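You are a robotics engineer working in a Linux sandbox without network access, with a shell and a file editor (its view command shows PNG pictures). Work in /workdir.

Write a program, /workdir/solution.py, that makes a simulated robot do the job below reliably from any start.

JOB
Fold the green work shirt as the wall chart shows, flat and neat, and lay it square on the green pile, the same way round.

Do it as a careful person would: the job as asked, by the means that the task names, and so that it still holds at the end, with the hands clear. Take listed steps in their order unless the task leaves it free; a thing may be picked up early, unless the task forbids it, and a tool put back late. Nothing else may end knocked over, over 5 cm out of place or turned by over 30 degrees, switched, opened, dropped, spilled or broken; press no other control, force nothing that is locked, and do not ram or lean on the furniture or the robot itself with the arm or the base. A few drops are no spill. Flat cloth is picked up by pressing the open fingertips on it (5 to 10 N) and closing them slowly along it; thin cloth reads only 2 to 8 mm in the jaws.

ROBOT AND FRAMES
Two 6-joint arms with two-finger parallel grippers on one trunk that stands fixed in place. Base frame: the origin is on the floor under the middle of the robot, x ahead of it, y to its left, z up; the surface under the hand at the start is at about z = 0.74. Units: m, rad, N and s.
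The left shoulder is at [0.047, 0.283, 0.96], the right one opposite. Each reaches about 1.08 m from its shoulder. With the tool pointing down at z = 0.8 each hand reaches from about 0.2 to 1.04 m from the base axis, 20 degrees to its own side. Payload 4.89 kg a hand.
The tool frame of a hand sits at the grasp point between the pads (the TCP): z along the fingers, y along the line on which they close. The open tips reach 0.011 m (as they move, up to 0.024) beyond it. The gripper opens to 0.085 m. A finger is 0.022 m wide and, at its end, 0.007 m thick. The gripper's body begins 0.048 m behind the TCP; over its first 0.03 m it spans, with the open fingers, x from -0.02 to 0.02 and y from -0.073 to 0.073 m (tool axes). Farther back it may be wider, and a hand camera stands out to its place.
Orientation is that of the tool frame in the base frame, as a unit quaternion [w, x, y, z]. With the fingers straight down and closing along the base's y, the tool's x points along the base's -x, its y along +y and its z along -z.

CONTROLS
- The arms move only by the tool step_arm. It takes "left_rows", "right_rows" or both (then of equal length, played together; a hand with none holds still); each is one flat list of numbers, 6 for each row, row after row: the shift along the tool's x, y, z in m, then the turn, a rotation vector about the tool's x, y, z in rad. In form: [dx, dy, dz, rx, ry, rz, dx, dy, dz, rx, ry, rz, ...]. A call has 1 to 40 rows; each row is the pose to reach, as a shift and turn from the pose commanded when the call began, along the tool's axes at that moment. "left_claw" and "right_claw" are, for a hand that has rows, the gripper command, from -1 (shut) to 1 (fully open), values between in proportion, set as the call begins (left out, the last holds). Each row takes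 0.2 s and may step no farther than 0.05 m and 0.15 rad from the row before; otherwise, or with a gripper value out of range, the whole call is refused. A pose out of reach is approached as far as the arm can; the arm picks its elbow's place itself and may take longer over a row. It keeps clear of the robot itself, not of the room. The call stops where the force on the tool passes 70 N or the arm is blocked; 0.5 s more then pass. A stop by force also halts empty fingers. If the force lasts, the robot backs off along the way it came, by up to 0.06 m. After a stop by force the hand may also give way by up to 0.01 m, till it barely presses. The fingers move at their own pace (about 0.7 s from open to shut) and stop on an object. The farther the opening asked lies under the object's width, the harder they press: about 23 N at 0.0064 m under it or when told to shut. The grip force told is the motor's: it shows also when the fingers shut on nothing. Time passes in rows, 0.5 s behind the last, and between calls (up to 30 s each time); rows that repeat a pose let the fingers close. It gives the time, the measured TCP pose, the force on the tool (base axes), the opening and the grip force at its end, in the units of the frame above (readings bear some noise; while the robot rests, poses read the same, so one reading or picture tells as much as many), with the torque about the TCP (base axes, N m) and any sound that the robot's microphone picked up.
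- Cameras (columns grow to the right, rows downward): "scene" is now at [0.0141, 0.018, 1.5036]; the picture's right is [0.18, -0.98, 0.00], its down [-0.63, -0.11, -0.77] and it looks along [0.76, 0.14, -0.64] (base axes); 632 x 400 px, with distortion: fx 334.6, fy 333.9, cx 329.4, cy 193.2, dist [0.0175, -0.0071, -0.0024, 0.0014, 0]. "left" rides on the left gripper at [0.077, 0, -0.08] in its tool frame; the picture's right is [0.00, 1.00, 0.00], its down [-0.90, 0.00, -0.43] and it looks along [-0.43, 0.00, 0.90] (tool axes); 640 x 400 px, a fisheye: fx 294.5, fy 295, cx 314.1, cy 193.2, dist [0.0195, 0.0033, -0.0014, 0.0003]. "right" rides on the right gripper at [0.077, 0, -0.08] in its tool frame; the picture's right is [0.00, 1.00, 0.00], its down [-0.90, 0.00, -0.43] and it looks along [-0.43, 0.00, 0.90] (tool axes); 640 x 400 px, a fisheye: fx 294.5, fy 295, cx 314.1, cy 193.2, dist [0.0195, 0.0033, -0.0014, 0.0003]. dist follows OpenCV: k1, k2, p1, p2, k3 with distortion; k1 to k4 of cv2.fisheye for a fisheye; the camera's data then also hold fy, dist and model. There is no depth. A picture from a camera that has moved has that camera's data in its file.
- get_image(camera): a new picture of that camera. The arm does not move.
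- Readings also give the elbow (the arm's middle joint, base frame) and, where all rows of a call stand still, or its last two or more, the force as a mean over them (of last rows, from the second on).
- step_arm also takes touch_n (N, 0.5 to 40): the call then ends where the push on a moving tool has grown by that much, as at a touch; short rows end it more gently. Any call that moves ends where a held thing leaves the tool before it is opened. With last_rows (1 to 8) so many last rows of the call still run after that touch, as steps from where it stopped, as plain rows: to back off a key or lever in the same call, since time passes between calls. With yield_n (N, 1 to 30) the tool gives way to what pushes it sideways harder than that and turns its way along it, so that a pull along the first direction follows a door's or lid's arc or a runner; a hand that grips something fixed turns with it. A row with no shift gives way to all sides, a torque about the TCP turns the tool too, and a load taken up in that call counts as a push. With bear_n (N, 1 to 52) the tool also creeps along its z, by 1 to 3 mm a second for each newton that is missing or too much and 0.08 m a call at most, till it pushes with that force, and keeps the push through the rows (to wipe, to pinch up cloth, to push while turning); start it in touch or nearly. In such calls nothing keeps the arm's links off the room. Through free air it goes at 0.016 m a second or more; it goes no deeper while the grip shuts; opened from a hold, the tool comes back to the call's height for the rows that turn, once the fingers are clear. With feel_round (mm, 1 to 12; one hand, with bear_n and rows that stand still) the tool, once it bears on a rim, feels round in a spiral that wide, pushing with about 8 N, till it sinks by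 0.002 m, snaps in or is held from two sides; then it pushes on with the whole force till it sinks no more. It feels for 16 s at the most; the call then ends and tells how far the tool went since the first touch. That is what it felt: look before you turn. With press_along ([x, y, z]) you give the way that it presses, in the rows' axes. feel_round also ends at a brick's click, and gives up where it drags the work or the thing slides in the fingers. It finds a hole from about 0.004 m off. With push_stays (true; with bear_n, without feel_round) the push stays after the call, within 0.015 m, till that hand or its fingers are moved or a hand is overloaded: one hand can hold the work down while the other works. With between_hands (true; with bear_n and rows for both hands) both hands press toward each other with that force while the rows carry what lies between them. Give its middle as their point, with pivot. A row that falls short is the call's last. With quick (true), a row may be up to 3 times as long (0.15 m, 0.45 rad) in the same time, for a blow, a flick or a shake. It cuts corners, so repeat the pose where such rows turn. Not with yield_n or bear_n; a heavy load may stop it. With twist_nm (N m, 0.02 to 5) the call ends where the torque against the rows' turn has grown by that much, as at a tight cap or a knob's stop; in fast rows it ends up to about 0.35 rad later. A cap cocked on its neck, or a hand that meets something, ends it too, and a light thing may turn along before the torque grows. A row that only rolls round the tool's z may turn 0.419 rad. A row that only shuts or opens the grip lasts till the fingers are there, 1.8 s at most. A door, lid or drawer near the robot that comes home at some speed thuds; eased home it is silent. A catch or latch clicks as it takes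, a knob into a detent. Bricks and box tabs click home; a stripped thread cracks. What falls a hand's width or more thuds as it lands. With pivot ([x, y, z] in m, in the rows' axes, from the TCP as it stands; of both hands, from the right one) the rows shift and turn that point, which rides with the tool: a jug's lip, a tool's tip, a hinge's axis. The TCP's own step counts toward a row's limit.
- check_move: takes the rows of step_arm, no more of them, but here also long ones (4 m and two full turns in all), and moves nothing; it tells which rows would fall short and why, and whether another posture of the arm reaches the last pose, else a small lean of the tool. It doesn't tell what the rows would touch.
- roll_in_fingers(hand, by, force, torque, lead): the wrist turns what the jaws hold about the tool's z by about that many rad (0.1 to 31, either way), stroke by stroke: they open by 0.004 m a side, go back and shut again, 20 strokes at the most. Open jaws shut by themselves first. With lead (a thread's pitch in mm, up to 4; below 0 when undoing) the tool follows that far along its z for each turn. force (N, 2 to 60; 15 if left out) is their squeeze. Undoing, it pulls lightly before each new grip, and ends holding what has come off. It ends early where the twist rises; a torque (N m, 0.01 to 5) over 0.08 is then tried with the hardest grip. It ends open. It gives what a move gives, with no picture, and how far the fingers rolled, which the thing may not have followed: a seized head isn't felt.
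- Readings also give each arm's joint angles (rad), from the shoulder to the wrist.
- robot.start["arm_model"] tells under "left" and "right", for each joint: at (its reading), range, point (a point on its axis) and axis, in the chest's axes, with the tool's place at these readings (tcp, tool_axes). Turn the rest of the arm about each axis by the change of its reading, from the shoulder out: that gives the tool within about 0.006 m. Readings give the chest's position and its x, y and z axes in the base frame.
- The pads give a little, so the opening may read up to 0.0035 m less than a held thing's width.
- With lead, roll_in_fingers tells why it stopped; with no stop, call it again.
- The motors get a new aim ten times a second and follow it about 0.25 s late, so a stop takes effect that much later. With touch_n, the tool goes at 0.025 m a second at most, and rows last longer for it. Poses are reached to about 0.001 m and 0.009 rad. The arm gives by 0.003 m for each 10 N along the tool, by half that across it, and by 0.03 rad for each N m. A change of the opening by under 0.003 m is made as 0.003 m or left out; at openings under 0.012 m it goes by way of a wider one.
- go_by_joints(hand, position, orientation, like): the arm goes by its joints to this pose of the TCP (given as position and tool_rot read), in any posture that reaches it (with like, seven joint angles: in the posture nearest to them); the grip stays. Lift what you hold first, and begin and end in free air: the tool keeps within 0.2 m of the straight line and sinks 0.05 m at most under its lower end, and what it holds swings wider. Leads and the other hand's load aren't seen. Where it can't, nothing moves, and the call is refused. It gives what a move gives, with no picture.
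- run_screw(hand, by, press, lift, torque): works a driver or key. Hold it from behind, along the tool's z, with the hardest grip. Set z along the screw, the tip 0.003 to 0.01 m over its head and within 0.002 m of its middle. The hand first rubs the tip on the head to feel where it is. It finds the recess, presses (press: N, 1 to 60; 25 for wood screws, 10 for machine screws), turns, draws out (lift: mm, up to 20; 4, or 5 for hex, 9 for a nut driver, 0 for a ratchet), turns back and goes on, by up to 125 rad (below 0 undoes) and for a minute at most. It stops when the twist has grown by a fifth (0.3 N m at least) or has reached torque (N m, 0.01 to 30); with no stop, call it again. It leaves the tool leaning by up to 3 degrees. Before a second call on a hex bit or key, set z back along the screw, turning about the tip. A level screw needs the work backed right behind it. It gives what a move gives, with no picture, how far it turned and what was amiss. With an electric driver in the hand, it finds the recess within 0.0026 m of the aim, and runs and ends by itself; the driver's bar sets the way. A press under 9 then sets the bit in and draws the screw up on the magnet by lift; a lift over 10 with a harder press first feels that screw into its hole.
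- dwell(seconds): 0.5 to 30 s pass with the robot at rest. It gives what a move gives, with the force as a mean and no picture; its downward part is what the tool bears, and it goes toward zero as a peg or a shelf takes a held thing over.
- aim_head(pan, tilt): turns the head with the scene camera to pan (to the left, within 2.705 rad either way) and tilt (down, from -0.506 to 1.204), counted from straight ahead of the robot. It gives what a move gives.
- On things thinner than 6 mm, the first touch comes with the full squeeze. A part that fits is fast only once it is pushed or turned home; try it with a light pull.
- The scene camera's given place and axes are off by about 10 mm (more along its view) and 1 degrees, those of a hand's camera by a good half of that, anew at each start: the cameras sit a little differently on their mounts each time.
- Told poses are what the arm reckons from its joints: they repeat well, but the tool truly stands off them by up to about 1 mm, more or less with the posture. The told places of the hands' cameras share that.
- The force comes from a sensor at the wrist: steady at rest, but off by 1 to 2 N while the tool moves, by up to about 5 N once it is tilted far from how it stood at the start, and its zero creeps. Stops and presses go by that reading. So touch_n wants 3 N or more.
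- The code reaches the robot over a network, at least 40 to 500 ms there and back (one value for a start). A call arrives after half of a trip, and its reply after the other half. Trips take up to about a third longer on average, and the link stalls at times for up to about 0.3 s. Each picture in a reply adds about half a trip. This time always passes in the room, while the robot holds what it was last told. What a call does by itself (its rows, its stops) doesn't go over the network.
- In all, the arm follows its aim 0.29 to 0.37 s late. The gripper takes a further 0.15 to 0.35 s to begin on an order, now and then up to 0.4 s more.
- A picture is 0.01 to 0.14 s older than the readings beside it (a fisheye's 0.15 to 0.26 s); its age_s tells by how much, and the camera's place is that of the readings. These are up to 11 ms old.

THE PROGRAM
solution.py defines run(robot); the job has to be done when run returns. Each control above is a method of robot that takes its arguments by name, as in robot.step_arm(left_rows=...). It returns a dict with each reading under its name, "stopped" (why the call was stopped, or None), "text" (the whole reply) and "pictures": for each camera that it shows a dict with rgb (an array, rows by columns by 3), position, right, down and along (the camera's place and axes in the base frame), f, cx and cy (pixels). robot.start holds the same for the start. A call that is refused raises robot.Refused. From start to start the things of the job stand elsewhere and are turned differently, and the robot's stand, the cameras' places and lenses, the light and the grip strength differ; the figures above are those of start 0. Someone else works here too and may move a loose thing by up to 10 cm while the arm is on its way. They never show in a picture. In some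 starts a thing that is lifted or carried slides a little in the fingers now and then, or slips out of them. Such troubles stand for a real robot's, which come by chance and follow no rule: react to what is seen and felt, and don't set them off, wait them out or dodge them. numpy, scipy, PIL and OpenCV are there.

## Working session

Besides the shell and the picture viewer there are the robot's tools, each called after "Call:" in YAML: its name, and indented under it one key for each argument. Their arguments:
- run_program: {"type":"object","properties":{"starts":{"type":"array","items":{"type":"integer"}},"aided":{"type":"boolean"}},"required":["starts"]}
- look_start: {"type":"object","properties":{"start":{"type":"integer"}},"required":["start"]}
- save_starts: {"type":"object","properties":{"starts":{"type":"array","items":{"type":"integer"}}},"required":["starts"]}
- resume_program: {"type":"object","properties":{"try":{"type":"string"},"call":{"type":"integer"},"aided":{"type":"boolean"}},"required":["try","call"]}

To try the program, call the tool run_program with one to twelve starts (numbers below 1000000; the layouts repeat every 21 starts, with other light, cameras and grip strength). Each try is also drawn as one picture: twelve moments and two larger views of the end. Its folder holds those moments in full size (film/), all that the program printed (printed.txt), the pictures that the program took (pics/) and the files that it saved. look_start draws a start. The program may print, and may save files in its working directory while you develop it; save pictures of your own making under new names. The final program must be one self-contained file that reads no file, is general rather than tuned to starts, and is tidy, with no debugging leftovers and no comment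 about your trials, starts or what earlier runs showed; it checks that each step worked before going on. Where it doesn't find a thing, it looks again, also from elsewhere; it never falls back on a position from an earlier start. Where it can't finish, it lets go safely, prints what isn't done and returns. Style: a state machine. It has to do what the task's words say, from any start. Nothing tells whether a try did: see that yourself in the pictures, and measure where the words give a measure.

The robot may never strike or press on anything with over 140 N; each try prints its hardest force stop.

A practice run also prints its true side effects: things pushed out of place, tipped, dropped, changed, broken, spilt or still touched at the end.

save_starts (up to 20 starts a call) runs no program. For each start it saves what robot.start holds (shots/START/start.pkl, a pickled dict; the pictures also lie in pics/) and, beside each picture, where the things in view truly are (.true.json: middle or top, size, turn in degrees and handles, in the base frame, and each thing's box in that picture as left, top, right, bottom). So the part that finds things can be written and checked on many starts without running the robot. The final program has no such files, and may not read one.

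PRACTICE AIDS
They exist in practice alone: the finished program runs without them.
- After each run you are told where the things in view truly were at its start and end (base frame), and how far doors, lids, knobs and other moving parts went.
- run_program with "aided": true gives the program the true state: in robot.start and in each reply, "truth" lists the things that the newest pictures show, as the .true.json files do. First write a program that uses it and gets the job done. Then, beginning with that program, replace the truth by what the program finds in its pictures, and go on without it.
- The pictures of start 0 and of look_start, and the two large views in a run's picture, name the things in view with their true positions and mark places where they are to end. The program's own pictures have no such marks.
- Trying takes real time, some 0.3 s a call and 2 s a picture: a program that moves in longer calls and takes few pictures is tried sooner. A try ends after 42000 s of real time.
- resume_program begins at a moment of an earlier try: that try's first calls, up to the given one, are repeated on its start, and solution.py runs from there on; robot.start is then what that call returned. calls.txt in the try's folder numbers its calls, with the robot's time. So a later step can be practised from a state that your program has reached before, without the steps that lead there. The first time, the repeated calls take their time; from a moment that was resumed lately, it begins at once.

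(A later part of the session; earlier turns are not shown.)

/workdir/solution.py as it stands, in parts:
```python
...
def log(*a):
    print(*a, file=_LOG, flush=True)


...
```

View /workdir/pics/a.png

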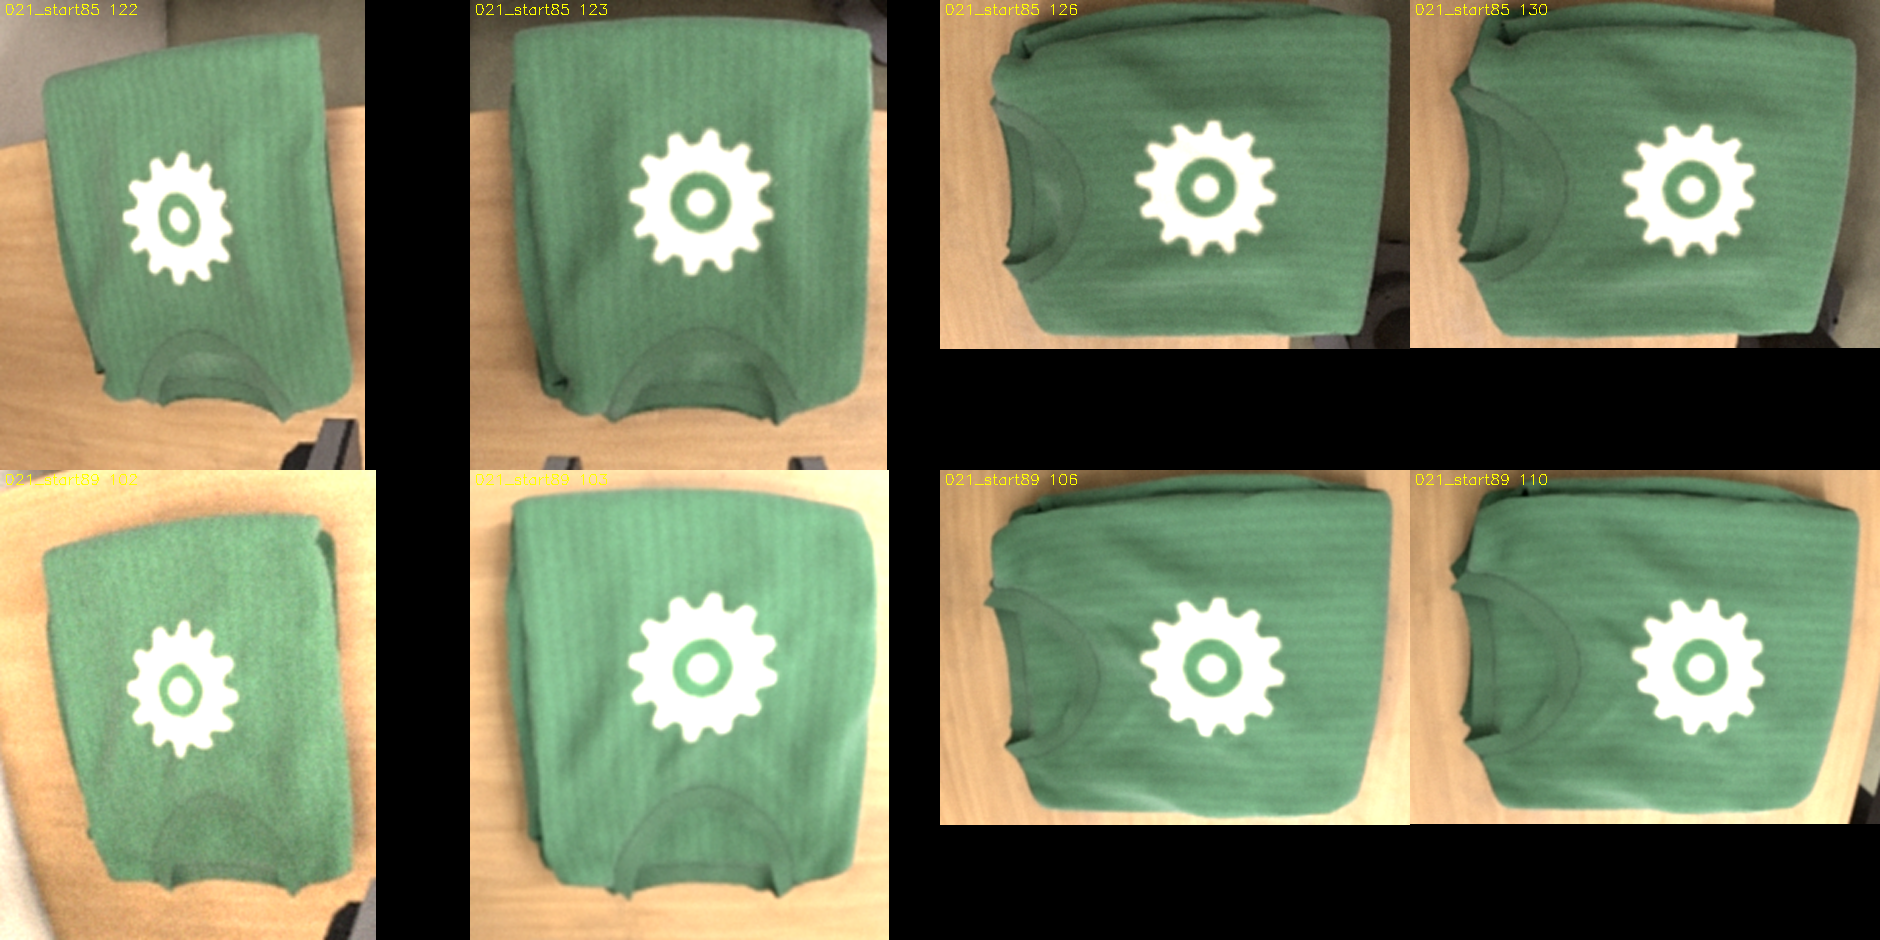

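```bash
cd /workdir/dev && for b in 016 017 018 019; do echo $b; grep -h -A3 "PATS = \|PATS=" src_$b/s4_states.py | head -6; done; python - <<'E'
import glob,re,numpy as np
for d in sorted(glob.glob('/workdir/runs/01[789]_*'))+sorted(glob.glob('/workdir/runs/021_*')):
    try: L=open(d+'/log.txt').read().split('\n')
    except Exception: continue
    st=None; P=[];T=None; seen=False; tops=[]
    for l in L:
        m=re.match(r'#(\d+) (\S+) ',l)
        if m: st=m[2]; seen|=st=='check'
        if st=='return_pile': break
        s=l.strip()
        if s.startswith("T {'name': 'folded green"):
            q=eval(s[2:]); 
            if q['centre'][2]>.76: P=q
        if s.startswith("T {'name': 'green work"):
            T=eval(s[2:])
            if st in('draw_collar','smooth_chest','check'): tops.append(T['top_z']-.779)
    if not seen: continue
    a=np.radians(P['yaw']+90); A=np.array([[np.cos(a),np.sin(a)],[-np.sin(a),np.cos(a)]]); c=np.array(P['centre'][:2])
    K=np.array(T['corners']); C=(K[:,:2]-c)@A.T; o=np.lexsort((C[:,1],C[:,0]>0))
    print(d[-12:],'top %.3f -> %.3f'%(tops[0],tops[-1]),'corner z (fr fl sr sl)',(K[o,2]-.779).round(3),'along',C[o,0].round(3),'neck',((np.array(T['neck'][:2])-c)@A.T).round(3))
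E
```

```text
016
017
018
019
MIDDLE_PATS = (-0.03, -0.085, -0.13)
PATS, PAT_FORCE = ((-0.03, 0.11), (-0.095, 0.118), (-0.12, 0.09), (-0.125, 0.118)), 10.0


/017_start22 top 0.043 -> 0.034 corner z (fr fl sr sl) [0.007 0.02  0.021 0.024] along [-0.167 -0.196  0.151  0.122] neck [0.149 0.027]
/017_start23 top 0.048 -> 0.045 corner z (fr fl sr sl) [ 0.009 -0.04   0.001  0.008] along [-0.185 -0.181  0.12   0.118] neck [0.149 0.021]
/017_start30 top 0.066 -> 0.057 corner z (fr fl sr sl) [ 0.01   0.007  0.017 -0.01 ] along [-0.147 -0.161  0.14   0.15 ] neck [ 0.148 -0.001]
/017_start32 top 0.077 -> 0.068 corner z (fr fl sr sl) [0.013 0.013 0.016 0.004] along [-0.168 -0.17   0.161  0.14 ] neck [0.165 0.007]
/017_start34 top 0.043 -> 0.041 corner z (fr fl sr sl) [0.016 0.005 0.025 0.013] along [-0.169 -0.19   0.143  0.123] neck [ 0.147 -0.004]
/017_start35 top 0.052 -> 0.039 corner z (fr fl sr sl) [0.009 0.018 0.008 0.004] along [-0.169 -0.19   0.145  0.128] neck [0.148 0.015]
/018_start46 top 0.050 -> 0.035 corner z (fr fl sr sl) [0.003 0.011 0.002 0.006] along [-0.179 -0.18   0.142  0.151] neck [0.144 0.005]
/018_start48 top 0.042 -> 0.036 corner z (fr fl sr sl) [0.007 0.013 0.014 0.005] along [-0.17  -0.189  0.136  0.134] neck [0.143 0.01 ]
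/018_start49 top 0.038 -> 0.034 corner z (fr fl sr sl) [0.004 0.011 0.005 0.005] along [-0.17  -0.187  0.142  0.141] neck [0.142 0.03 ]
/018_start54 top 0.040 -> 0.033 corner z (fr fl sr sl) [0.004 0.005 0.008 0.017] along [-0.161 -0.182  0.162  0.134] neck [0.15  0.021]
/018_start58 top 0.039 -> 0.033 corner z (fr fl sr sl) [0.011 0.008 0.014 0.008] along [-0.164 -0.167  0.145  0.163] neck [0.149 0.003]
/018_start59 top 0.051 -> 0.038 corner z (fr fl sr sl) [0.021 0.014 0.021 0.001] along [-0.153 -0.161  0.136  0.151] neck [0.14  0.004]
/018_start61 top 0.044 -> 0.038 corner z (fr fl sr sl) [0.012 0.016 0.008 0.007] along [-0.165 -0.183  0.156  0.142] neck [0.148 0.004]
/018_start62 top 0.040 -> 0.038 corner z (fr fl sr sl) [0.018 0.005 0.002 0.009] along [-0.175 -0.184  0.132  0.137] neck [0.148 0.004]
/019_start63 top 0.036 -> 0.033 corner z (fr fl sr sl) [0.013 0.003 0.029 0.01 ] along [-0.181 -0.186  0.141  0.133] neck [0.154 0.017]
/019_start66 top 0.036 -> 0.030 corner z (fr fl sr sl) [0.01  0.02  0.012 0.018] along [-0.191 -0.178  0.129  0.142] neck [0.155 0.007]
/019_start78 top 0.039 -> 0.031 corner z (fr fl sr sl) [0.017 0.006 0.028 0.001] along [-0.191 -0.195  0.133  0.125] neck [0.154 0.009]
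021_start102 top 0.040 -> 0.031 corner z (fr fl sr sl) [0.005 0.019 0.02  0.009] along [-0.176 -0.174  0.126  0.124] neck [0.153 0.012]
021_start104 top 0.040 -> 0.033 corner z (fr fl sr sl) [0.015 0.012 0.014 0.   ] along [-0.179 -0.178  0.133  0.135] neck [0.15  0.005]
/021_start85 top 0.041 -> 0.041 corner z (fr fl sr sl) [0.009 0.005 0.011 0.011] along [-0.181 -0.18   0.13   0.13 ] neck [0.149 0.012]
/021_start86 top 0.050 -> 0.046 corner z (fr fl sr sl) [0.005 0.006 0.02  0.005] along [-0.179 -0.165  0.13   0.145] neck [0.148 0.018]
/021_start89 top 0.040 -> 0.041 corner z (fr fl sr sl) [0.012 0.005 0.032 0.014] along [-0.179 -0.172  0.144  0.134] neck [0.158 0.013]
/021_start92 top 0.036 -> 0.035 corner z (fr fl sr sl) [0.008 0.009 0.03  0.008] along [-0.176 -0.18   0.136  0.142] neck [ 0.15  -0.013]
/021_start93 top 0.048 -> 0.046 corner z (fr fl sr sl) [0.001 0.009 0.002 0.014] along [-0.161 -0.173  0.13   0.152] neck [0.143 0.005]
/021_start94 top 0.045 -> 0.036 corner z (fr fl sr sl) [0.004 0.008 0.006 0.013] along [-0.179 -0.149  0.118  0.138] neck [0.154 0.002]
/021_start95 top 0.041 -> 0.033 corner z (fr fl sr sl) [0.011 0.01  0.022 0.023] along [-0.184 -0.181  0.138  0.136] neck [0.151 0.008]
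/021_start96 top 0.045 -> 0.035 corner z (fr fl sr sl) [0.015 0.011 0.005 0.003] along [-0.176 -0.167  0.128  0.143] neck [0.154 0.004]
/021_start97 top 0.056 -> 0.041 corner z (fr fl sr sl) [0.01  0.02  0.005 0.01 ] along [-0.191 -0.173  0.103  0.139] neck [0.139 0.018]
/021_start98 top 0.036 -> 0.031 corner z (fr fl sr sl) [0.016 0.011 0.02  0.014] along [-0.18  -0.174  0.136  0.129] neck [ 0.147 -0.004]
```

```bash
cd /workdir && for r in 015 016 017 018; do f=$(ls -d runs/${r}_* | head -1); echo "== $f"; grep -n -i "pat" $f/solution.py | grep -v -i "path\|patch" | cut -c1-200 | head -14; done; cat src/s9_debug.py
```

```text
== runs/015_start17
7:from scipy.spatial.transform import Rotation
== runs/016_start17
7:from scipy.spatial.transform import Rotation
1614:def _pat(self, along, lateral, force, opening=0.045, shift=(0.0, 0.0), twist=0.0):
1628:    _pat(self, -0.135, 0.1, 8.0)
1629:    _pat(self, -0.09, 0.1, 8.0)
1631:    _pat(self, -0.135, 0.1, 25.0)
1632:    _pat(self, -0.09, 0.1, 25.0)
1634:    _pat(self, -0.11, 0.1, 3.0, shift=(-0.04, 0.0))
== runs/017_start21
7:from scipy.spatial.transform import Rotation
755:    def pat(self, stops):
760:            self.press(stop, PAT_FORCE)
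1234:        """The fold is springy where the sides lie doubled, so it is patted flat there."""
1237:        self.arms.pat([{hand: Aim(above(pile.at(along, aside * SIDE[hand]), pile.gear.height + 0.017),
1238:                                  self.arms.yaw[hand], level=True) for hand in HANDS} for along, aside in PATS])
1416:PATS, PAT_FORCE = ((-0.03, 0.11), (-0.095, 0.118), (-0.12, 0.09), (-0.125, 0.118)), 10.0
1429:VARIANTS = {0.5604: {}, 0.4744: {'TURN_STROKE': ((0.02, 0.012, 0.3), (0.09, 0.015, 0.0))}, 0.559: {}, 0.5508: {'TURN_STROKE': ((0.02, 0.012, 0.3), (0.09, 0.015, 0.0)), 'PATS': ((-0.125, 0.11), (-
1583:_pat = Arms.pat
1586:def _pat2(self, stops):
1588:    _pat(self, stops)
1591:Arms.pat = _pat2
== runs/018_start45
7:from scipy.spatial.transform import Rotation
764:    def pat(self, stops):
770:            self.press(stop, PAT_FORCE)
1272:        """The fold is springy where the sides lie doubled, so it is patted flat there."""
1274:        self.arms.pat([{hand: Aim(above(pile.at(along, aside * SIDE[hand]), pile.gear.height + 0.017),
1275:                                  pile.angle - SIDE[hand] * QUARTER, level=True) for hand in HANDS} for along, aside in PATS])
1453:PATS, PAT_FORCE = ((-0.03, 0.11), (-0.095, 0.118), (-0.12, 0.09), (-0.125, 0.118)), 10.0
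1624:_pat = Arms.pat
1627:def _pat2(self, stops):
1629:    _pat(self, stops)
1632:Arms.pat = _pat2


# ================================================================ practice only
import time as _time, pickle as _pickle, base64 as _b64
_LOG = open('log.txt', 'w')
_T0 = _time.time()
_NOW = {'state': 'start', 'n': 0}
exec(_VARIANTS)


def log(*a):
    print(*a, file=_LOG, flush=True)


def _r(v, k=3):
    return np.round(np.asarray(v, float), k).tolist()


class Logged:
    def __init__(self, robot):
        self.r, self.start, self.Refused, self.last = robot, robot.start, robot.Refused, None
        self.note('start', robot.start, {})

    def note(self, name, r, k):
        extra = {a: b for a, b in k.items() if not a.endswith('_rows')}
        rows = max([len(b) // 6 for a, b in k.items() if a.endswith('_rows')] + [0])
        log(f"#{_NOW['n']} {_NOW['state']} {name} rows={rows} {extra} t={r.get('time')} wall={_time.time() - _T0:.0f} stopped={r.get('stopped')}")
        if name == 'step_arm':
            for h in HANDS:
                if h + '_rows' in k:
                    log('    ', h, _r(r[h + '_position'], 4), 'F', _r(r[h + '_wrist_force'], 1), 'w', r[h + '_gripper_width'])
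        for t in r.get('truth') or []:
            if t['name'] == 'green work shirt' and t != self.last or 'folded green' in t['name'] and (name == 'start' or _NOW['state'] in ('measure_packet', 'return_pile') and name == 'get_image' and k['camera'] == 'right'):
                if t['name'] == 'green work shirt':
                    self.last = t
                log('     T', {a: b for a, b in t.items() if a != 'box'})

    def __getattr__(self, name):
        def call(**k):
            try:
                r = getattr(self.r, name)(**k)
            except self.Refused as e:
                log('REFUSED', name, e)
                raise
            _NOW['n'] += 1
            self.note(name, r, k)
            return r
        return call


def expect(condition, otherwise):
    if not condition:
        log('UNLIKE', otherwise)
        if not any(k in otherwise for k in LAX):
            raise Unlike(otherwise)


def _freeze(o):
    if isinstance(o, View):
        return ('__obj__', 'View', {'wood': _freeze(np.array(o.wood))})
    if type(o).__name__ in ('Box', 'Print', 'Room', 'Arms', 'Eyes', 'Job'):
        return ('__obj__', type(o).__name__, {k: _freeze(v) for k, v in vars(o).items() if k not in ('robot', 'room') and not callable(v)})
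    if type(o) is dict:
        return {k: _freeze(v) for k, v in o.items() if k not in ('pictures', 'truth', 'text', 'arm_model')}
    if type(o) in (tuple, list):
        return [_freeze(v) for v in o]
    if isinstance(o, np.ndarray):
        return ('__arr__', o.tolist())
    if isinstance(o, np.generic):
        return o.item()
    return o


def _thaw(o):
    if isinstance(o, tuple) and o and o[0] == '__obj__':
        x = globals()[o[1]].__new__(globals()[o[1]])
        x.__dict__.update({k: _thaw(v) for k, v in o[2].items()})
        return x
    if isinstance(o, tuple) and o and o[0] == '__arr__':
        return np.array(o[1])
    if type(o) in (tuple, list):
        return [_thaw(v) for v in o]
    if type(o) is dict:
        return {k: _thaw(v) for k, v in o.items()}
    return o


def _wrap_state(name):
    f = getattr(Job, name)

    def g(self):
        _NOW['state'] = name
        log('=====', name, self.arms.state['time'])
        with open('states.txt', 'a') as out:
            print(repr((_NOW['n'], name, _freeze(self), _freeze(self.room))), file=out)
        if self.arms.state['time'] > STOP_AT or name in UNTIL and _NOW.get('begun'):
            print('stopped before', name)
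            return None
        _NOW['begun'] = True
        if FORCE == 'tail' and name == 'lay_half_folded' and not _NOW.get('forced'):
            _NOW['forced'] = 1
            raise Unlike('forced')
        try:
            return f(self)
        except (Trouble, Unlike) as e:
            if isinstance(e, Unlike) and name in END_ON and self.viewpoint == 2:
                print('ended in', name, e)
                return None
            raise
        except Exception as e:
            import traceback
            log(traceback.format_exc())
            print('crash', repr(e))
            return None
    g.__name__ = name
    setattr(Job, name, g)


_look, _move, _pinch, _stretch = Job.look, Arms.move, Arms.pinch, Arms.stretch
_LATE = ('smooth_first_side', 'fold_second_side', 'fold_hem_up', 'make_room', 'turn_over')


def _closeups(self, at, d=0.14):
    stop = {h: vantage(h, at + [0.0, d * SIDE[h]], -SIDE[h] * QUARTER, 0.24) for h in HANDS if span(h, at + [0.0, d * SIDE[h]]) < 0.95}
    back = {h: self.arms.here(h) for h in stop}
    _move(self.arms, [stop], rest=2)
    for h in stop:
        self.robot.get_image(camera=h)
    if len(stop) == 2:
        _move(self.arms, [back])


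def _scan(self):
    pile = self.room.pile
    base = vantage(RIGHT, pile.middle, pile.angle + QUARTER, 0.33)
    for d, e in ((-0.06, 0.02), (0.0, -0.04), (0.06, 0.02)):
        _move(self.arms, [{RIGHT: base.shifted(*(d * pile.along + e * pile.across), 0)}], rest=2, opening=FULL_OPENING)
        log('     scan')
        self.robot.get_image(camera=RIGHT)


def _look2(self, targets, inward=0.0):
    views = _look(self, targets, inward)
    if not self.arms.shut and _NOW['state'] in _LATE + ('check', 'measure_packet', 'draw_collar'):
        self.robot.get_image(camera='scene')
    if _NOW['state'] == 'check' and SCAN:
        _scan(self)
    if _NOW['state'] in CLOSE and _NOW.get('closed') != _NOW['state']:
        _NOW['closed'] = _NOW['state']
        _closeups(self, self.room.pile.middle if _NOW['state'] == 'check' else self.shirt_at)
    return views


def _move2(self, stops, *a, **k):
    _move(self, stops, *a, **k)
    if False and len(self.shut) and _NOW['state'] in ('hang_by_hem', 'lay_face_down', 'lay_diagonal', 'swap_hands') + _LATE:
        self.robot.get_image(camera='scene')
        if _NOW['state'] in SEE:
            for h in HANDS:
                self.robot.get_image(camera=h)


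_pat = Arms.pat


def _pat2(self, stops):
    self.robot.get_image(camera='scene')
    _pat(self, stops)




def _pinch2(self, spots, *a, **k):
    log('     pinch', {h: (_r(a.position), round(float(a.yaw), 2)) for h, a in spots.items()})
    _pinch(self, spots, *a, **k)
    if _NOW['state'] in SEE:
        for h in spots:
            self.robot.get_image(camera=h)


def _stretch2(self, most):
    r = _stretch(self, most)
    log('     stretch', round(r, 4))
    return r


_hanging = Job.hanging


def _hanging2(self, top, kind):
    d = _hanging(self, top, kind)
    log('     hanging', kind, len(d), _r(np.percentile(d, [0, 50, 100])) if len(d) else None)
    if FORCE == 'swap' and kind == PALE and not _NOW.get('forced'):
        _NOW['forced'] = 1
        return np.full(100, PRINT_AT)
    return d


Job.hanging = _hanging2
Job.look, Arms.move, Arms.pinch, Arms.stretch = _look2, _move2, _pinch2, _stretch2
exec(_EXTRA)
for _n in [n for n, f in vars(Job).items() if n in STATES or n.startswith('x_')]:
    _wrap_state(_n)


def run(robot):
    globals().update(COMMON)
    if RESUME:
        _NOW['n'], name, job, room = RESUME
        job, room, robot = _thaw(job), _thaw(room), Logged(robot)
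        job.robot = job.arms.robot = job.eyes.robot = robot
        job.room = job.arms.room = room
        job.after_return = None
        for v in job.eyes.first.values():
            v.wood = np.array(v.wood)
        job.run(getattr(job, BEGIN or name))
        return
    at = next((t['centre'][:2] for t in robot.start.get('truth') or [] if t['name'] == 'green work shirt'), [9, 9])
    key = next((k for k in VARIANTS if norm(vec(*k) - at) < 0.004), None)
    globals().update(VARIANTS.get(key, {}))
    log('variant', VARIANTS.get(key))
    job = Job(Logged(robot))
    job.run(job.survey)
```

```bash
cd /workdir && cat src/s2_vision.py
```

```text
# ---------------------------------------------------------------- seeing

CELL = 0.0025
UNSEEN, BARE, GREEN, PALE, THING = range(5)
CLOTH_HEIGHT = 0.005


def cells(low, high, cell=CELL):
    """A grid of places on the table; the first index runs along x."""
    ranges = (np.arange(a, b, cell, dtype='f4') for a, b in zip(low, high))
    return np.stack(np.meshgrid(*ranges, indexing='ij'), -1)


def disc(radius):
    return cv2.getStructuringElement(cv2.MORPH_ELLIPSE, (2 * radius + 1, 2 * radius + 1))


def opened(mask, radius):
    return cv2.morphologyEx(mask.astype('u1'), cv2.MORPH_OPEN, disc(radius)) > 0


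def closed(mask, radius):
    return cv2.morphologyEx(mask.astype('u1'), cv2.MORPH_CLOSE, disc(radius)) > 0


def grown(mask, radius):
    return cv2.dilate(mask.astype('u1'), disc(radius)) > 0


def blobs(mask, least):
    """The connected parts of a mask that have at least so many cells, the largest first."""
    _, labels, stats, _ = cv2.connectedComponentsWithStats(mask.astype('u1'))
    sizes = stats[1:, cv2.CC_STAT_AREA]
    return [labels == 1 + i for i in np.argsort(-sizes) if sizes[i] >= least]


def border(mask):
    """The cells along the outer border of a mask's largest part, in order."""
    contours, _ = cv2.findContours(mask.astype('u1'), cv2.RETR_EXTERNAL, cv2.CHAIN_APPROX_NONE)
    return max(contours, key=cv2.contourArea)[:, 0]


def filled(mask):
    return cv2.fillPoly(np.zeros(mask.shape, 'u1'), [border(mask)], 1) > 0


class Box:
    """A rectangle on the table: its middle, the way its length points, its size, and any print on it."""

    def __init__(self, middle, angle, length, width, gear=None):
        self.middle, self.angle, self.length, self.width = np.asarray(middle, float), angle, length, width
        self.gear = gear
        self.along = heading(angle)
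        self.across = left_of(self.along)

    def at(self, along, across):
        return self.middle + along * self.along + across * self.across

    def local(self, points):
        return (points - self.middle) @ np.array([self.along, self.across]).T

    def covers(self, points, margin=0.0):
        local = abs(self.local(points))
        return (local[..., 0] < self.length / 2 + margin) & (local[..., 1] < self.width / 2 + margin)

    def corners(self):
        return np.array([self.at(a * self.length / 2, b * self.width / 2) for a in (-1, 1) for b in (-1, 1)])

    def following(self, gear):
        """This box, moved as its print has moved."""
        angle = self.angle + gear.angle_near(self.gear.spin) - self.gear.spin
        middle = Box(gear.middle, angle, 0.0, 0.0).at(*-self.local(self.gear.middle))
        return Box(middle, angle, self.length, self.width, gear)


class View:
    """A picture whose pixels are sorted into bare wood, green cloth and pale print."""

    def __init__(self, camera, picture, mount, wood=None):
        self.camera, self.picture = camera, picture
        self.remount(mount)
        red, green, blue = cv2.split(np.log(cv2.GaussianBlur(picture['rgb'], (0, 0), 0.8).astype('f4') + 2))
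        self.light, tint = green, np.dstack([red - green, green - blue, green])
        if wood is None:
            samples = self.sample(tint, cells((0.5, -0.4), (0.9, 0.2), 0.01), 0.0).reshape(-1, 3)
            wood = np.median(samples[(samples[:, 0] > 0) & (samples[:, 2] > 4)], axis=0)
        self.wood = wood
        redder, yellower, lighter = cv2.split(tint - wood.astype('f4'))
        by_fingers = np.arange(len(green))[:, None] > picture['cy'] + 20
        self.kinds = np.select([(redder < -0.26) & (yellower > -0.25) & (green > 2.5),
                                (abs(redder - 0.035) < 0.105) & (abs(yellower - 0.03) < 0.25) & (lighter > -0.75),
                                (redder < -0.07) & (yellower > -0.42) & (lighter > -0.35),
                                by_fingers & (lighter < -0.5)],
                               [GREEN, BARE, PALE, UNSEEN], THING).astype('u1')
        self.kinds[(self.kinds == PALE) & grown(opened(self.kinds == BARE, 1), 2)] = THING

    def pose(self, mount):
        """The camera's place and axes, given by how much it is shifted and turned on its mount."""
        axes = np.array([self.picture[name] for name in ('right', 'down', 'along')])
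        return self.picture['position'] + mount[:3] @ axes, turn(mount[3:]) @ axes

    def remount(self, mount):
        self.place, self.axes = self.pose(mount)

    def pixels(self, points):
        lens, k = self.picture, np.asarray(self.picture['dist'], 'f4')
        x, y, z = np.moveaxis((points - self.place.astype('f4')) @ self.axes.T.astype('f4'), -1, 0)
        if lens['model'] == 'fisheye':
            r = np.sqrt(x * x + y * y) + 1e-9
            angle = np.arctan2(r, z)
            t, seen = angle * angle, angle < 1.05
            scale = angle * (1 + t * (k[0] + t * (k[1] + t * (k[2] + t * k[3])))) / r
            u, v = x * scale, y * scale
        else:
            x, y = x / np.maximum(z, 1e-3), y / np.maximum(z, 1e-3)
            t = x * x + y * y
            scale, seen = 1 + t * (k[0] + t * (k[1] + t * k[4])), (z > 0) & (t < 2.2)
            u = x * scale + 2 * k[2] * x * y + k[3] * (t + 2 * x * x)
            v = y * scale + 2 * k[3] * x * y + k[2] * (t + 2 * y * y)
        return (np.where(seen, u * lens['f'] + lens['cx'], -9).astype('f4'),
                np.where(seen, v * lens['fy'] + lens['cy'], -9).astype('f4'))

    def sample(self, image, grid, height):
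        """What an image of this view shows at a grid's places, at a height over the table."""
        u, v = self.pixels(np.dstack([grid, np.full(grid.shape[:2], TABLE + height, 'f4')]))
        return cv2.remap(image, u, v, cv2.INTER_NEAREST if image.dtype == np.uint8 else cv2.INTER_LINEAR)

    def lifted(self, points, height, to):
        """Where the lines of sight to points at one height pass another height."""
        over = self.place[2] - TABLE
        return self.place[:2] + (points - self.place[:2]) * ((over - to) / (over - height))

    def plan(self, grid, height):
        return self.sample(self.kinds, grid, height)


class Eyes:
    """Takes views, with what is known about each camera's mount and colour cast."""

    def __init__(self, robot):
        self.robot = robot
        self.mounts = {camera: np.zeros(6) for camera in robot.start['pictures']}
        self.first = {camera: View(camera, picture, self.mounts[camera])
                      for camera, picture in robot.start['pictures'].items()}

    def view(self, camera):
        picture = self.robot.get_image(camera=camera)['pictures'][camera]
        return View(camera, picture, self.mounts[camera], self.first[camera].wood)


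def grain(view, grid):
    """The wood's grain as a view shows it, and where it shows any."""
    steep = np.linalg.norm(grid - view.place[:2], axis=2) < 1.25 * (view.place[2] - TABLE)
    valid = (~grown(~closed(view.plan(grid, 0.0) == BARE, 1), 4) & steep).astype('f4')
    light = view.sample(view.light, grid, 0.0) * valid

    def mean(sigma):
        return cv2.GaussianBlur(light, (0, 0), sigma) / (cv2.GaussianBlur(valid, (0, 0), sigma) + 1e-6)
    return np.clip(mean(1.0) - mean(5.0), -0.03, 0.03) * valid, valid


def grain_matches(first, second, reach, half=24):
    """Patches of grain that two views share: (cell, shift in cells, weight matrix) for each."""
    (a, a_valid), (b, b_valid) = first, second
    shared = cv2.blur(a_valid * b_valid, (2 * half, 2 * half))
    rim = half + reach
    for i, j in itertools.product(range(rim, a.shape[0] - rim, 28), range(rim, a.shape[1] - rim, 28)):
        if shared[i, j] < 0.85:
            continue
        score = cv2.matchTemplate(b[i - rim:i + rim, j - rim:j + rim], a[i - half:i + half, j - half:j + half],
                                  cv2.TM_CCOEFF_NORMED)
        p, q = np.unravel_index(score.argmax(), score.shape)
        if score[p, q] < 0.45 or min(p, q) < 1 or max(p, q) > 2 * reach - 1:
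            continue
        s = score[p - 1:p + 2, q - 1:q + 2].astype(float)
        mixed = (s[0, 2] + s[2, 0] - s[0, 0] - s[2, 2]) / 4
        bend = np.array([[2 * s[1, 1] - s[0, 1] - s[2, 1], mixed], [mixed, 2 * s[1, 1] - s[1, 0] - s[1, 2]]])
        if np.linalg.eigvalsh(bend)[0] > 0.003:
            offset = np.linalg.solve(bend, [(s[2, 1] - s[0, 1]) / 2, (s[1, 2] - s[1, 0]) / 2])
            yield (i, j), vec(p, q) - reach + offset, np.linalg.cholesky(bend / (1.1 - s[1, 1])).T


def calibrate(views, mounts):
    """Find how the hand cameras really sit, so that all views agree about the wood's grain."""
    grid = cells((0.15, -0.9), (1.25, 0.65))
    spread = np.tile(np.repeat([0.004, 0.007], 3), 2)
    for reach in (9, 4):
        grains = [grain(view, grid) for view in views]
        matches = [(m, n, grid[cell], grid[cell] + shift * CELL, weight)
                   for m, n in itertools.combinations(range(len(views)), 2)
                   for cell, shift, weight in grain_matches(grains[m], grains[n], reach)]
        if len(matches) < 10:
            return False
        m, n, here, there, weights = (np.array(column) for column in zip(*matches))
        rays = [np.array([views[v].axes @ (above(p, 0.0) - views[v].place) for v, p in zip(which, points)])
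                for which, points in ((m, here), (n, there))]

        def misfit(guess):
            trial = dict(zip(HANDS, (guess * spread).reshape(2, 6)))
            places, axes = (np.array(column) for column in zip(*(v.pose(trial[v.camera]) for v in views)))
            hits = []
            for which, ray in zip((m, n), rays):
                way = np.einsum('ni,nij->nj', ray, axes[which])
                hits.append(places[which, :2] + way[:, :2] * (TABLE - places[which, 2:]) / way[:, 2:])
            return np.r_[np.einsum('nij,nj->ni', weights, (hits[0] - hits[1]) / CELL).ravel() * 2, guess * 0.5]
        guess = np.concatenate([mounts[hand] for hand in HANDS]) / spread
        for loss in ('soft_l1', 'cauchy'):
            guess = least_squares(misfit, guess, loss=loss, max_nfev=25).x
        mounts.update(zip(HANDS, (guess * spread).reshape(2, 6)))
        for view in views:
            view.remount(mounts[view.camera])
    return True


def find_room(views, room):
    """Fill in the table's edges from where bare wood is seen."""
    grid = cells((0.05, -1.3), (1.45, 0.9), 0.005)
    bare = blobs(opened(np.any([view.plan(grid, 0.0) == BARE for view in views], axis=0), 1), 4000)
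    if not bare:
        return False
    x, y = grid[:, 0, 0], grid[0, :, 1]
    rows, columns = x[bare[0].sum(1) > 50], y[bare[0].sum(0) > 12]
    room.front, room.back, room.wall = float(rows[0]), float(rows[-1]) - 0.01, float(columns[0]) + 0.02
    return True


def find_clutter(views, room):
    """Fill in where the other things on the table begin, left of the pile."""
    grid = cells((room.front + 0.025, room.right() + 0.3), (room.front + 0.66, room.right() + 1.1), 0.005)
    plans = np.array([view.plan(grid, 0.003) for view in views])
    bare = opened((plans == BARE).any(0), 1)
    cloth = grown(opened((plans == GREEN).any(0) & ~bare, 2), 6)
    things = blobs(opened(((plans >= PALE).sum(0) >= 2) & ~bare & ~cloth, 1), 10)
    points = np.vstack([grid[thing] for thing in things] + [grid[-1, -1]])
    room.left = float(points[:, 1].min())
    room.tall = max(float(points[points[:, 0] > room.front + 0.42, 1].min()) - 0.02, room.left)


class Print:
    """The gear on a shirt's chest: its middle, its height, and its turn (to within a tooth) if it lies whole."""

    TEETH, FIRST_TOOTH, AREA = 12, -0.166, 0.0085

    def __init__(self, middle, height, spin):
        self.middle, self.height, self.spin = middle, height, spin

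    def angle_near(self, angle):
        return angle + wrap(self.spin - angle, 2 * np.pi / self.TEETH)


def prints_in(view, grid, height, allowed):
    """Pale patches amid green in one view: (merit, middle, gear phase or None) for each."""
    plan = view.plan(grid, height)
    found = []
    for patch in blobs(closed(opened(plan == PALE, 1), 3), 40)[:8]:
        shape = filled(patch)
        middle, area = grid[shape].mean(0), shape.sum() * CELL ** 2
        amid = (plan[grown(shape, 5) & ~grown(shape, 2)] == GREEN).mean()
        if area < 1.6 * Print.AREA and amid > 0.3 and allowed(middle):
            spokes = grid[grown(shape, 2) & (plan == PALE)] - middle
            phase = np.exp(1j * Print.TEETH * np.arctan2(spokes[:, 1], spokes[:, 0])).mean()
            whole = amid > 0.9 and area > 0.65 * Print.AREA and abs(phase) > 0.03
            found.append((area * amid ** 2 * (1 + 3 * whole), middle, phase if whole else None))
    return found


def find_print(views, grid, height, allowed=lambda middle: True):
    """The best print on a grid, located by all the views that show it; None if there is none."""
    seen = [(max(found, key=lambda f: f[0]), view) for view in views
            for found in [prints_in(view, grid, height, allowed)] if found]
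    if not seen:
        return None
    (top, anchor, phase), _ = max(seen, key=lambda s: s[0][0])
    seen = [(f, view) for f, view in seen if f[0] > 0.3 * top and norm(f[1] - anchor) < 0.1]
    weights = np.array([f[0] / top for f, _ in seen])[:, None]

    def sightings(at):
        return np.array([view.lifted(f[1], height, at) for f, view in seen])

    def middle(at):
        return (weights * sightings(at)).sum(0) / weights.sum()
    doubt = 0.012 if phase is None else 0.002
    at = min(np.arange(0.004, 0.15, 0.002),
             key=lambda h: (weights * (sightings(h) - middle(h)) ** 2).sum() / doubt ** 2 + ((h - height) / 0.02) ** 2)
    phases = [f[2] for f, _ in seen if f[2] is not None]
    spin = None if phase is None else np.angle(sum(phases)) / Print.TEETH - Print.FIRST_TOOTH
    return Print(middle(at), float(at), spin)


def footprint(views, grid, height):
    """Where a flat green thing of this height stands: no view sees wood at its foot or at its top."""
    plans = np.array([view.plan(grid, at) for view in views for at in (0.004, height - 0.004)])
    return opened((plans == GREEN).any(0) & ~(plans == BARE).any(0), 2)


def find_pile(views, grid):
    """The pile's top shirt as a box whose length points to the collar, with its print; None if unseen."""
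    gear = find_print(views, grid, 0.04)
    if gear is None or gear.spin is None:
        return None
    grid = cells(gear.middle - 0.3, gear.middle + 0.3)
    stands = footprint(views, grid, gear.height) | (np.linalg.norm(grid - gear.middle, axis=2) < 0.09)

    def fit(box):
        return stands[box.covers(grid, -0.015)].mean() - stands[box.covers(grid, 0.05) & ~box.covers(grid, 0.02)].mean()
    pile = max((Box(gear.middle + 0.027 * heading(angle), angle, FOLDED_LENGTH, FOLDED_WIDTH, gear)
                for angle in map(gear.angle_near, (-0.52, 0.0, 0.52))), key=fit)
    return pile if fit(pile) > 0.6 else None


class Shape:
    """The shirt's outline on the table, merged from several views, without what the pile covers or hides."""

    def __init__(self, views, room):
        pile, grid = room.pile, cells((room.front - 0.04, room.wall), (room.back, room.left + 0.25))
        plans = np.array([view.plan(grid, CLOTH_HEIGHT) for view in views])
        bare, on_pile = (plans == BARE).any(0), pile.covers(grid, 0.025)
        for plan, view in zip(plans, views):
            plan[on_pile | pile.covers(view.lifted(grid, CLOTH_HEIGHT, pile.gear.height), 0.015)] = UNSEEN
        green = opened((plans == GREEN).any(0) & ~bare, 1)
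        pale = (plans == PALE).any(0) & ~bare & grown(green, 12) & (grid[..., 1] < room.left - 0.01)
        parts = blobs(opened(closed(green | pale, 2) & ~bare, 1), 1500)
        if not parts:
            raise Unlike('the shirt is not in sight')
        mask = filled(max(parts, key=lambda part: (part & green).sum()))
        columns, rows = border(mask).T
        self.views, self.points, self.outline = views, grid[mask].astype(float), grid[rows, columns].astype(float)
        self.free = grown(bare, 4)[rows, columns] | (abs(self.outline[:, 0] - room.front) < 0.02)
        self.middle = self.points.mean(0)

    def find_print(self, height):
        grid = cells(self.points.min(0) - 0.08, self.points.max(0) + 0.08)
        return find_print(self.views, grid, height,
                          lambda middle: np.linalg.norm(self.points - middle, axis=1).min() < 0.02)

    def tip(self, score, reach=0.05):
        """The free outline point where a score is highest, and the way into the cloth from there."""
        values = np.where(self.free, score(self.outline), -np.inf)
        if not np.isfinite(values.max()):
            raise Unlike('no free edge of the shirt is in sight')
        best = self.outline[values.argmax()]
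        near = np.linalg.norm(self.outline - best, axis=1) < 0.03
        point = self.outline[near & (values > values.max() - 0.003)].mean(0)
        return point, unit(self.points[np.linalg.norm(self.points - point, axis=1) < reach].mean(0) - point)

    def profile(self, origin, along, outward, low, high):
        """How far the cloth reaches outward from a line, centimetre by centimetre along it."""
        t, r = (self.outline - origin) @ along, (self.outline - origin) @ outward
        rows = []
        for at in np.arange(low, high, 0.01):
            near = np.flatnonzero(abs(t - at) < 0.005)
            if len(near) and self.free[near[r[near].argmax()]]:
                rows.append((at, r[near].max() + CELL / 2))
        return np.array(rows).reshape(-1, 2)

    def edge(self, origin, along, outward, low, high):
        """The straight line that fits such a profile: (its point abreast of the origin, its direction)."""
        t, r = self.profile(origin, along, outward, low, high).T
        if len(t) < 6:
            raise Unlike('an edge of the shirt is not in sight')
        i, j = np.triu_indices(len(t), len(t) // 3)
        slope = np.median((r[j] - r[i]) / (t[j] - t[i]))
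        return origin + outward * np.median(r - slope * t), unit(along + slope * outward)
```

```bash
cd /workdir/dev && cat stage.py | head -60; python ck.py 017_start30 017_start22 018_start51 019_start72 019_start64 2>/dev/null | cut -c1-200; ls ../runs | grep -E "start(9|30|51|72|93)$"
```

```text
"""stage.py batch state [starts] -> pics/a.png: merged top views at the look of a state, with truth."""
import sys,pickle,os; from rv import *
def get(run):
    return Run(run)
def merged(R,ns,mid,hx,hy,k=700,h=.005,gain=1.):
    px,py=int(2*hx*k),int(2*hy*k)
    g=np.stack(np.meshgrid(mid[0]+(px/2-np.arange(px))/k,mid[1]+(py/2-np.arange(py))/k,indexing='ij'),-1).astype('f4')
    best=np.full((px,py),-9.);out=np.zeros((px,py,3),'u1')
    for n in ns:
        v=R.view(n); u,w=v.pixels(np.dstack([g,np.full((px,py),TABLE+h,'f4')]))
        wood=np.exp(v.wood[2]); im=np.clip(cv2.remap(v.picture['rgb'],u,w,cv2.INTER_CUBIC)*(gain*175/wood),0,255).astype('u1')[...,::-1]
        d=np.linalg.norm(np.dstack([g-v.place[:2],np.full((px,py),v.place[2]-TABLE)]),axis=2)
        fing=cv2.remap(grown((v.kinds==UNSEEN)|(v.kinds==THING)&(np.arange(400)[:,None]>215),3).astype('u1'),u,w,cv2.INTER_NEAREST)
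        sc=np.where((u>2)&(u<637)&(w>2)&(w<397),-d-2*fing,-8)
        m=sc>best; out[m]=im[m]; best[m]=sc[m]
    class T: pass
    t=T(); t.im=np.ascontiguousarray(out); t.p=lambda q:(int(round(py/2-(q[1]-mid[1])*k)),int(round(px/2-(q[0]-mid[0])*k)))
    t.dot=lambda q,c=(0,0,255),r=2:cv2.circle(t.im,t.p(q),r,c,-1)
    t.line=lambda a,b,c=(0,255,255):cv2.line(t.im,t.p(a),t.p(b),c,1)
    t.text=lambda s,y=16:cv2.putText(t.im,s,(4,y),0,.5,(0,255,255),1)
    def grip(pos,yaw,op=.045):
        for s in(-1,1): m=vec(*pos[:2])+s*left_of(heading(yaw))*op/2; t.line(m-.011*heading(yaw),m+.011*heading(yaw))
    t.grip=grip
    return t
def looks(R,state,which=0):
    """hand pictures of the which-th visit to a state, taken after the hands were raised"""
    ns=[n for n in sorted(R.state) if R.state[n]==state]; visits=[]
    log=open(f'/workdir/runs/{R.run}/log.txt').read().split('\n'); cur=None; out=[]; n=0; moved=False
    for l in log:
        if l.startswith('====='):
            cur=[] if l.split()[1]==state else None; moved=False
            if cur is not None: out.append(cur)
        m=re.match(r'#(\d+) \S+ (\S+) rows=\d+ (\{.*\})',l)
        if m and cur is not None:
            if m[2]=='step_arm': moved=True
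            elif moved and 'scene' not in m[3]: cur.append(int(m[1]))
    return out[which] if len(out)>which else []
if __name__=='__main__':
    b,state=sys.argv[1:3]; starts=sys.argv[3].split(',') if len(sys.argv)>3 and sys.argv[3]!='all' else sorted((d.split('start')[1] for d in glob.glob(f'/workdir/runs/{b}_*')),key=int)
    o=dict(k=700,cols=3,hx=.3,hy=.4,h=.005,which=0); o.update(eval(sys.argv[4]) if len(sys.argv)>4 else {})
    ims=[]
    for s in starts:
        R=Run(f'{b}_start{s}'); ns=looks(R,state,o['which'])
        if not ns: continue
        T=R.T[ns[-1]]; P=np.array(T['own_corners']+[T['neck']])[:,:2]; mid=(P.min(0)+P.max(0))/2
        if state=='square_up': mid=R.room.pile.middle
        t=merged(R,ns,mid,o['hx'],o['hy'],o['k'],o['h'])
        for q in P: t.dot(q)
        for n,p in R.pinch.items():
            if R.state.get(n)==state and n>ns[0] and n<ns[-1]+3:
                for pos,yaw in p.values(): t.grip(pos,yaw)
        t.text(f"{s} top {T['top_z']-.74:.3f}"); ims.append(t.im)
        print(s,ns,'own',np.round(np.array(T['own_corners'])-[0,0,.74],3).tolist(),'neck',T['neck'])
    sheet(ims,o['cols'])
017_start30 first 0.385 | corner 0.383 sleeve 0.511 at 0.523 print None | n 42 w [0.244 0.251 0.263] dev90 0.020 | gear [-0.04   0.009] (pile [-0.027 -0.   ]) h 0.020 spin -3.6 out [3175, 1412, 231] t
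017_start22 first 0.314 | corner 0.323 sleeve 0.498 at 0.510 print None | n 42 w [0.256 0.269 0.273] dev90 0.007 | gear [-0.043  0.006] (pile [-0.027  0.   ]) h 0.030 spin 5.8 out [5318, 2462, 1637] t
018_start51
019_start72 first 0.382 | corner 0.388 sleeve 0.462 at 0.548 print None | n 42 w [0.27  0.272 0.276] dev90 0.009
019_start64 first 0.335 | corner 0.357 sleeve 0.490 at 0.517 print None | n 42 w [0.241 0.265 0.274] dev90 0.014
008_start9
017_start30
018_start51
019_start72
021_start93
```

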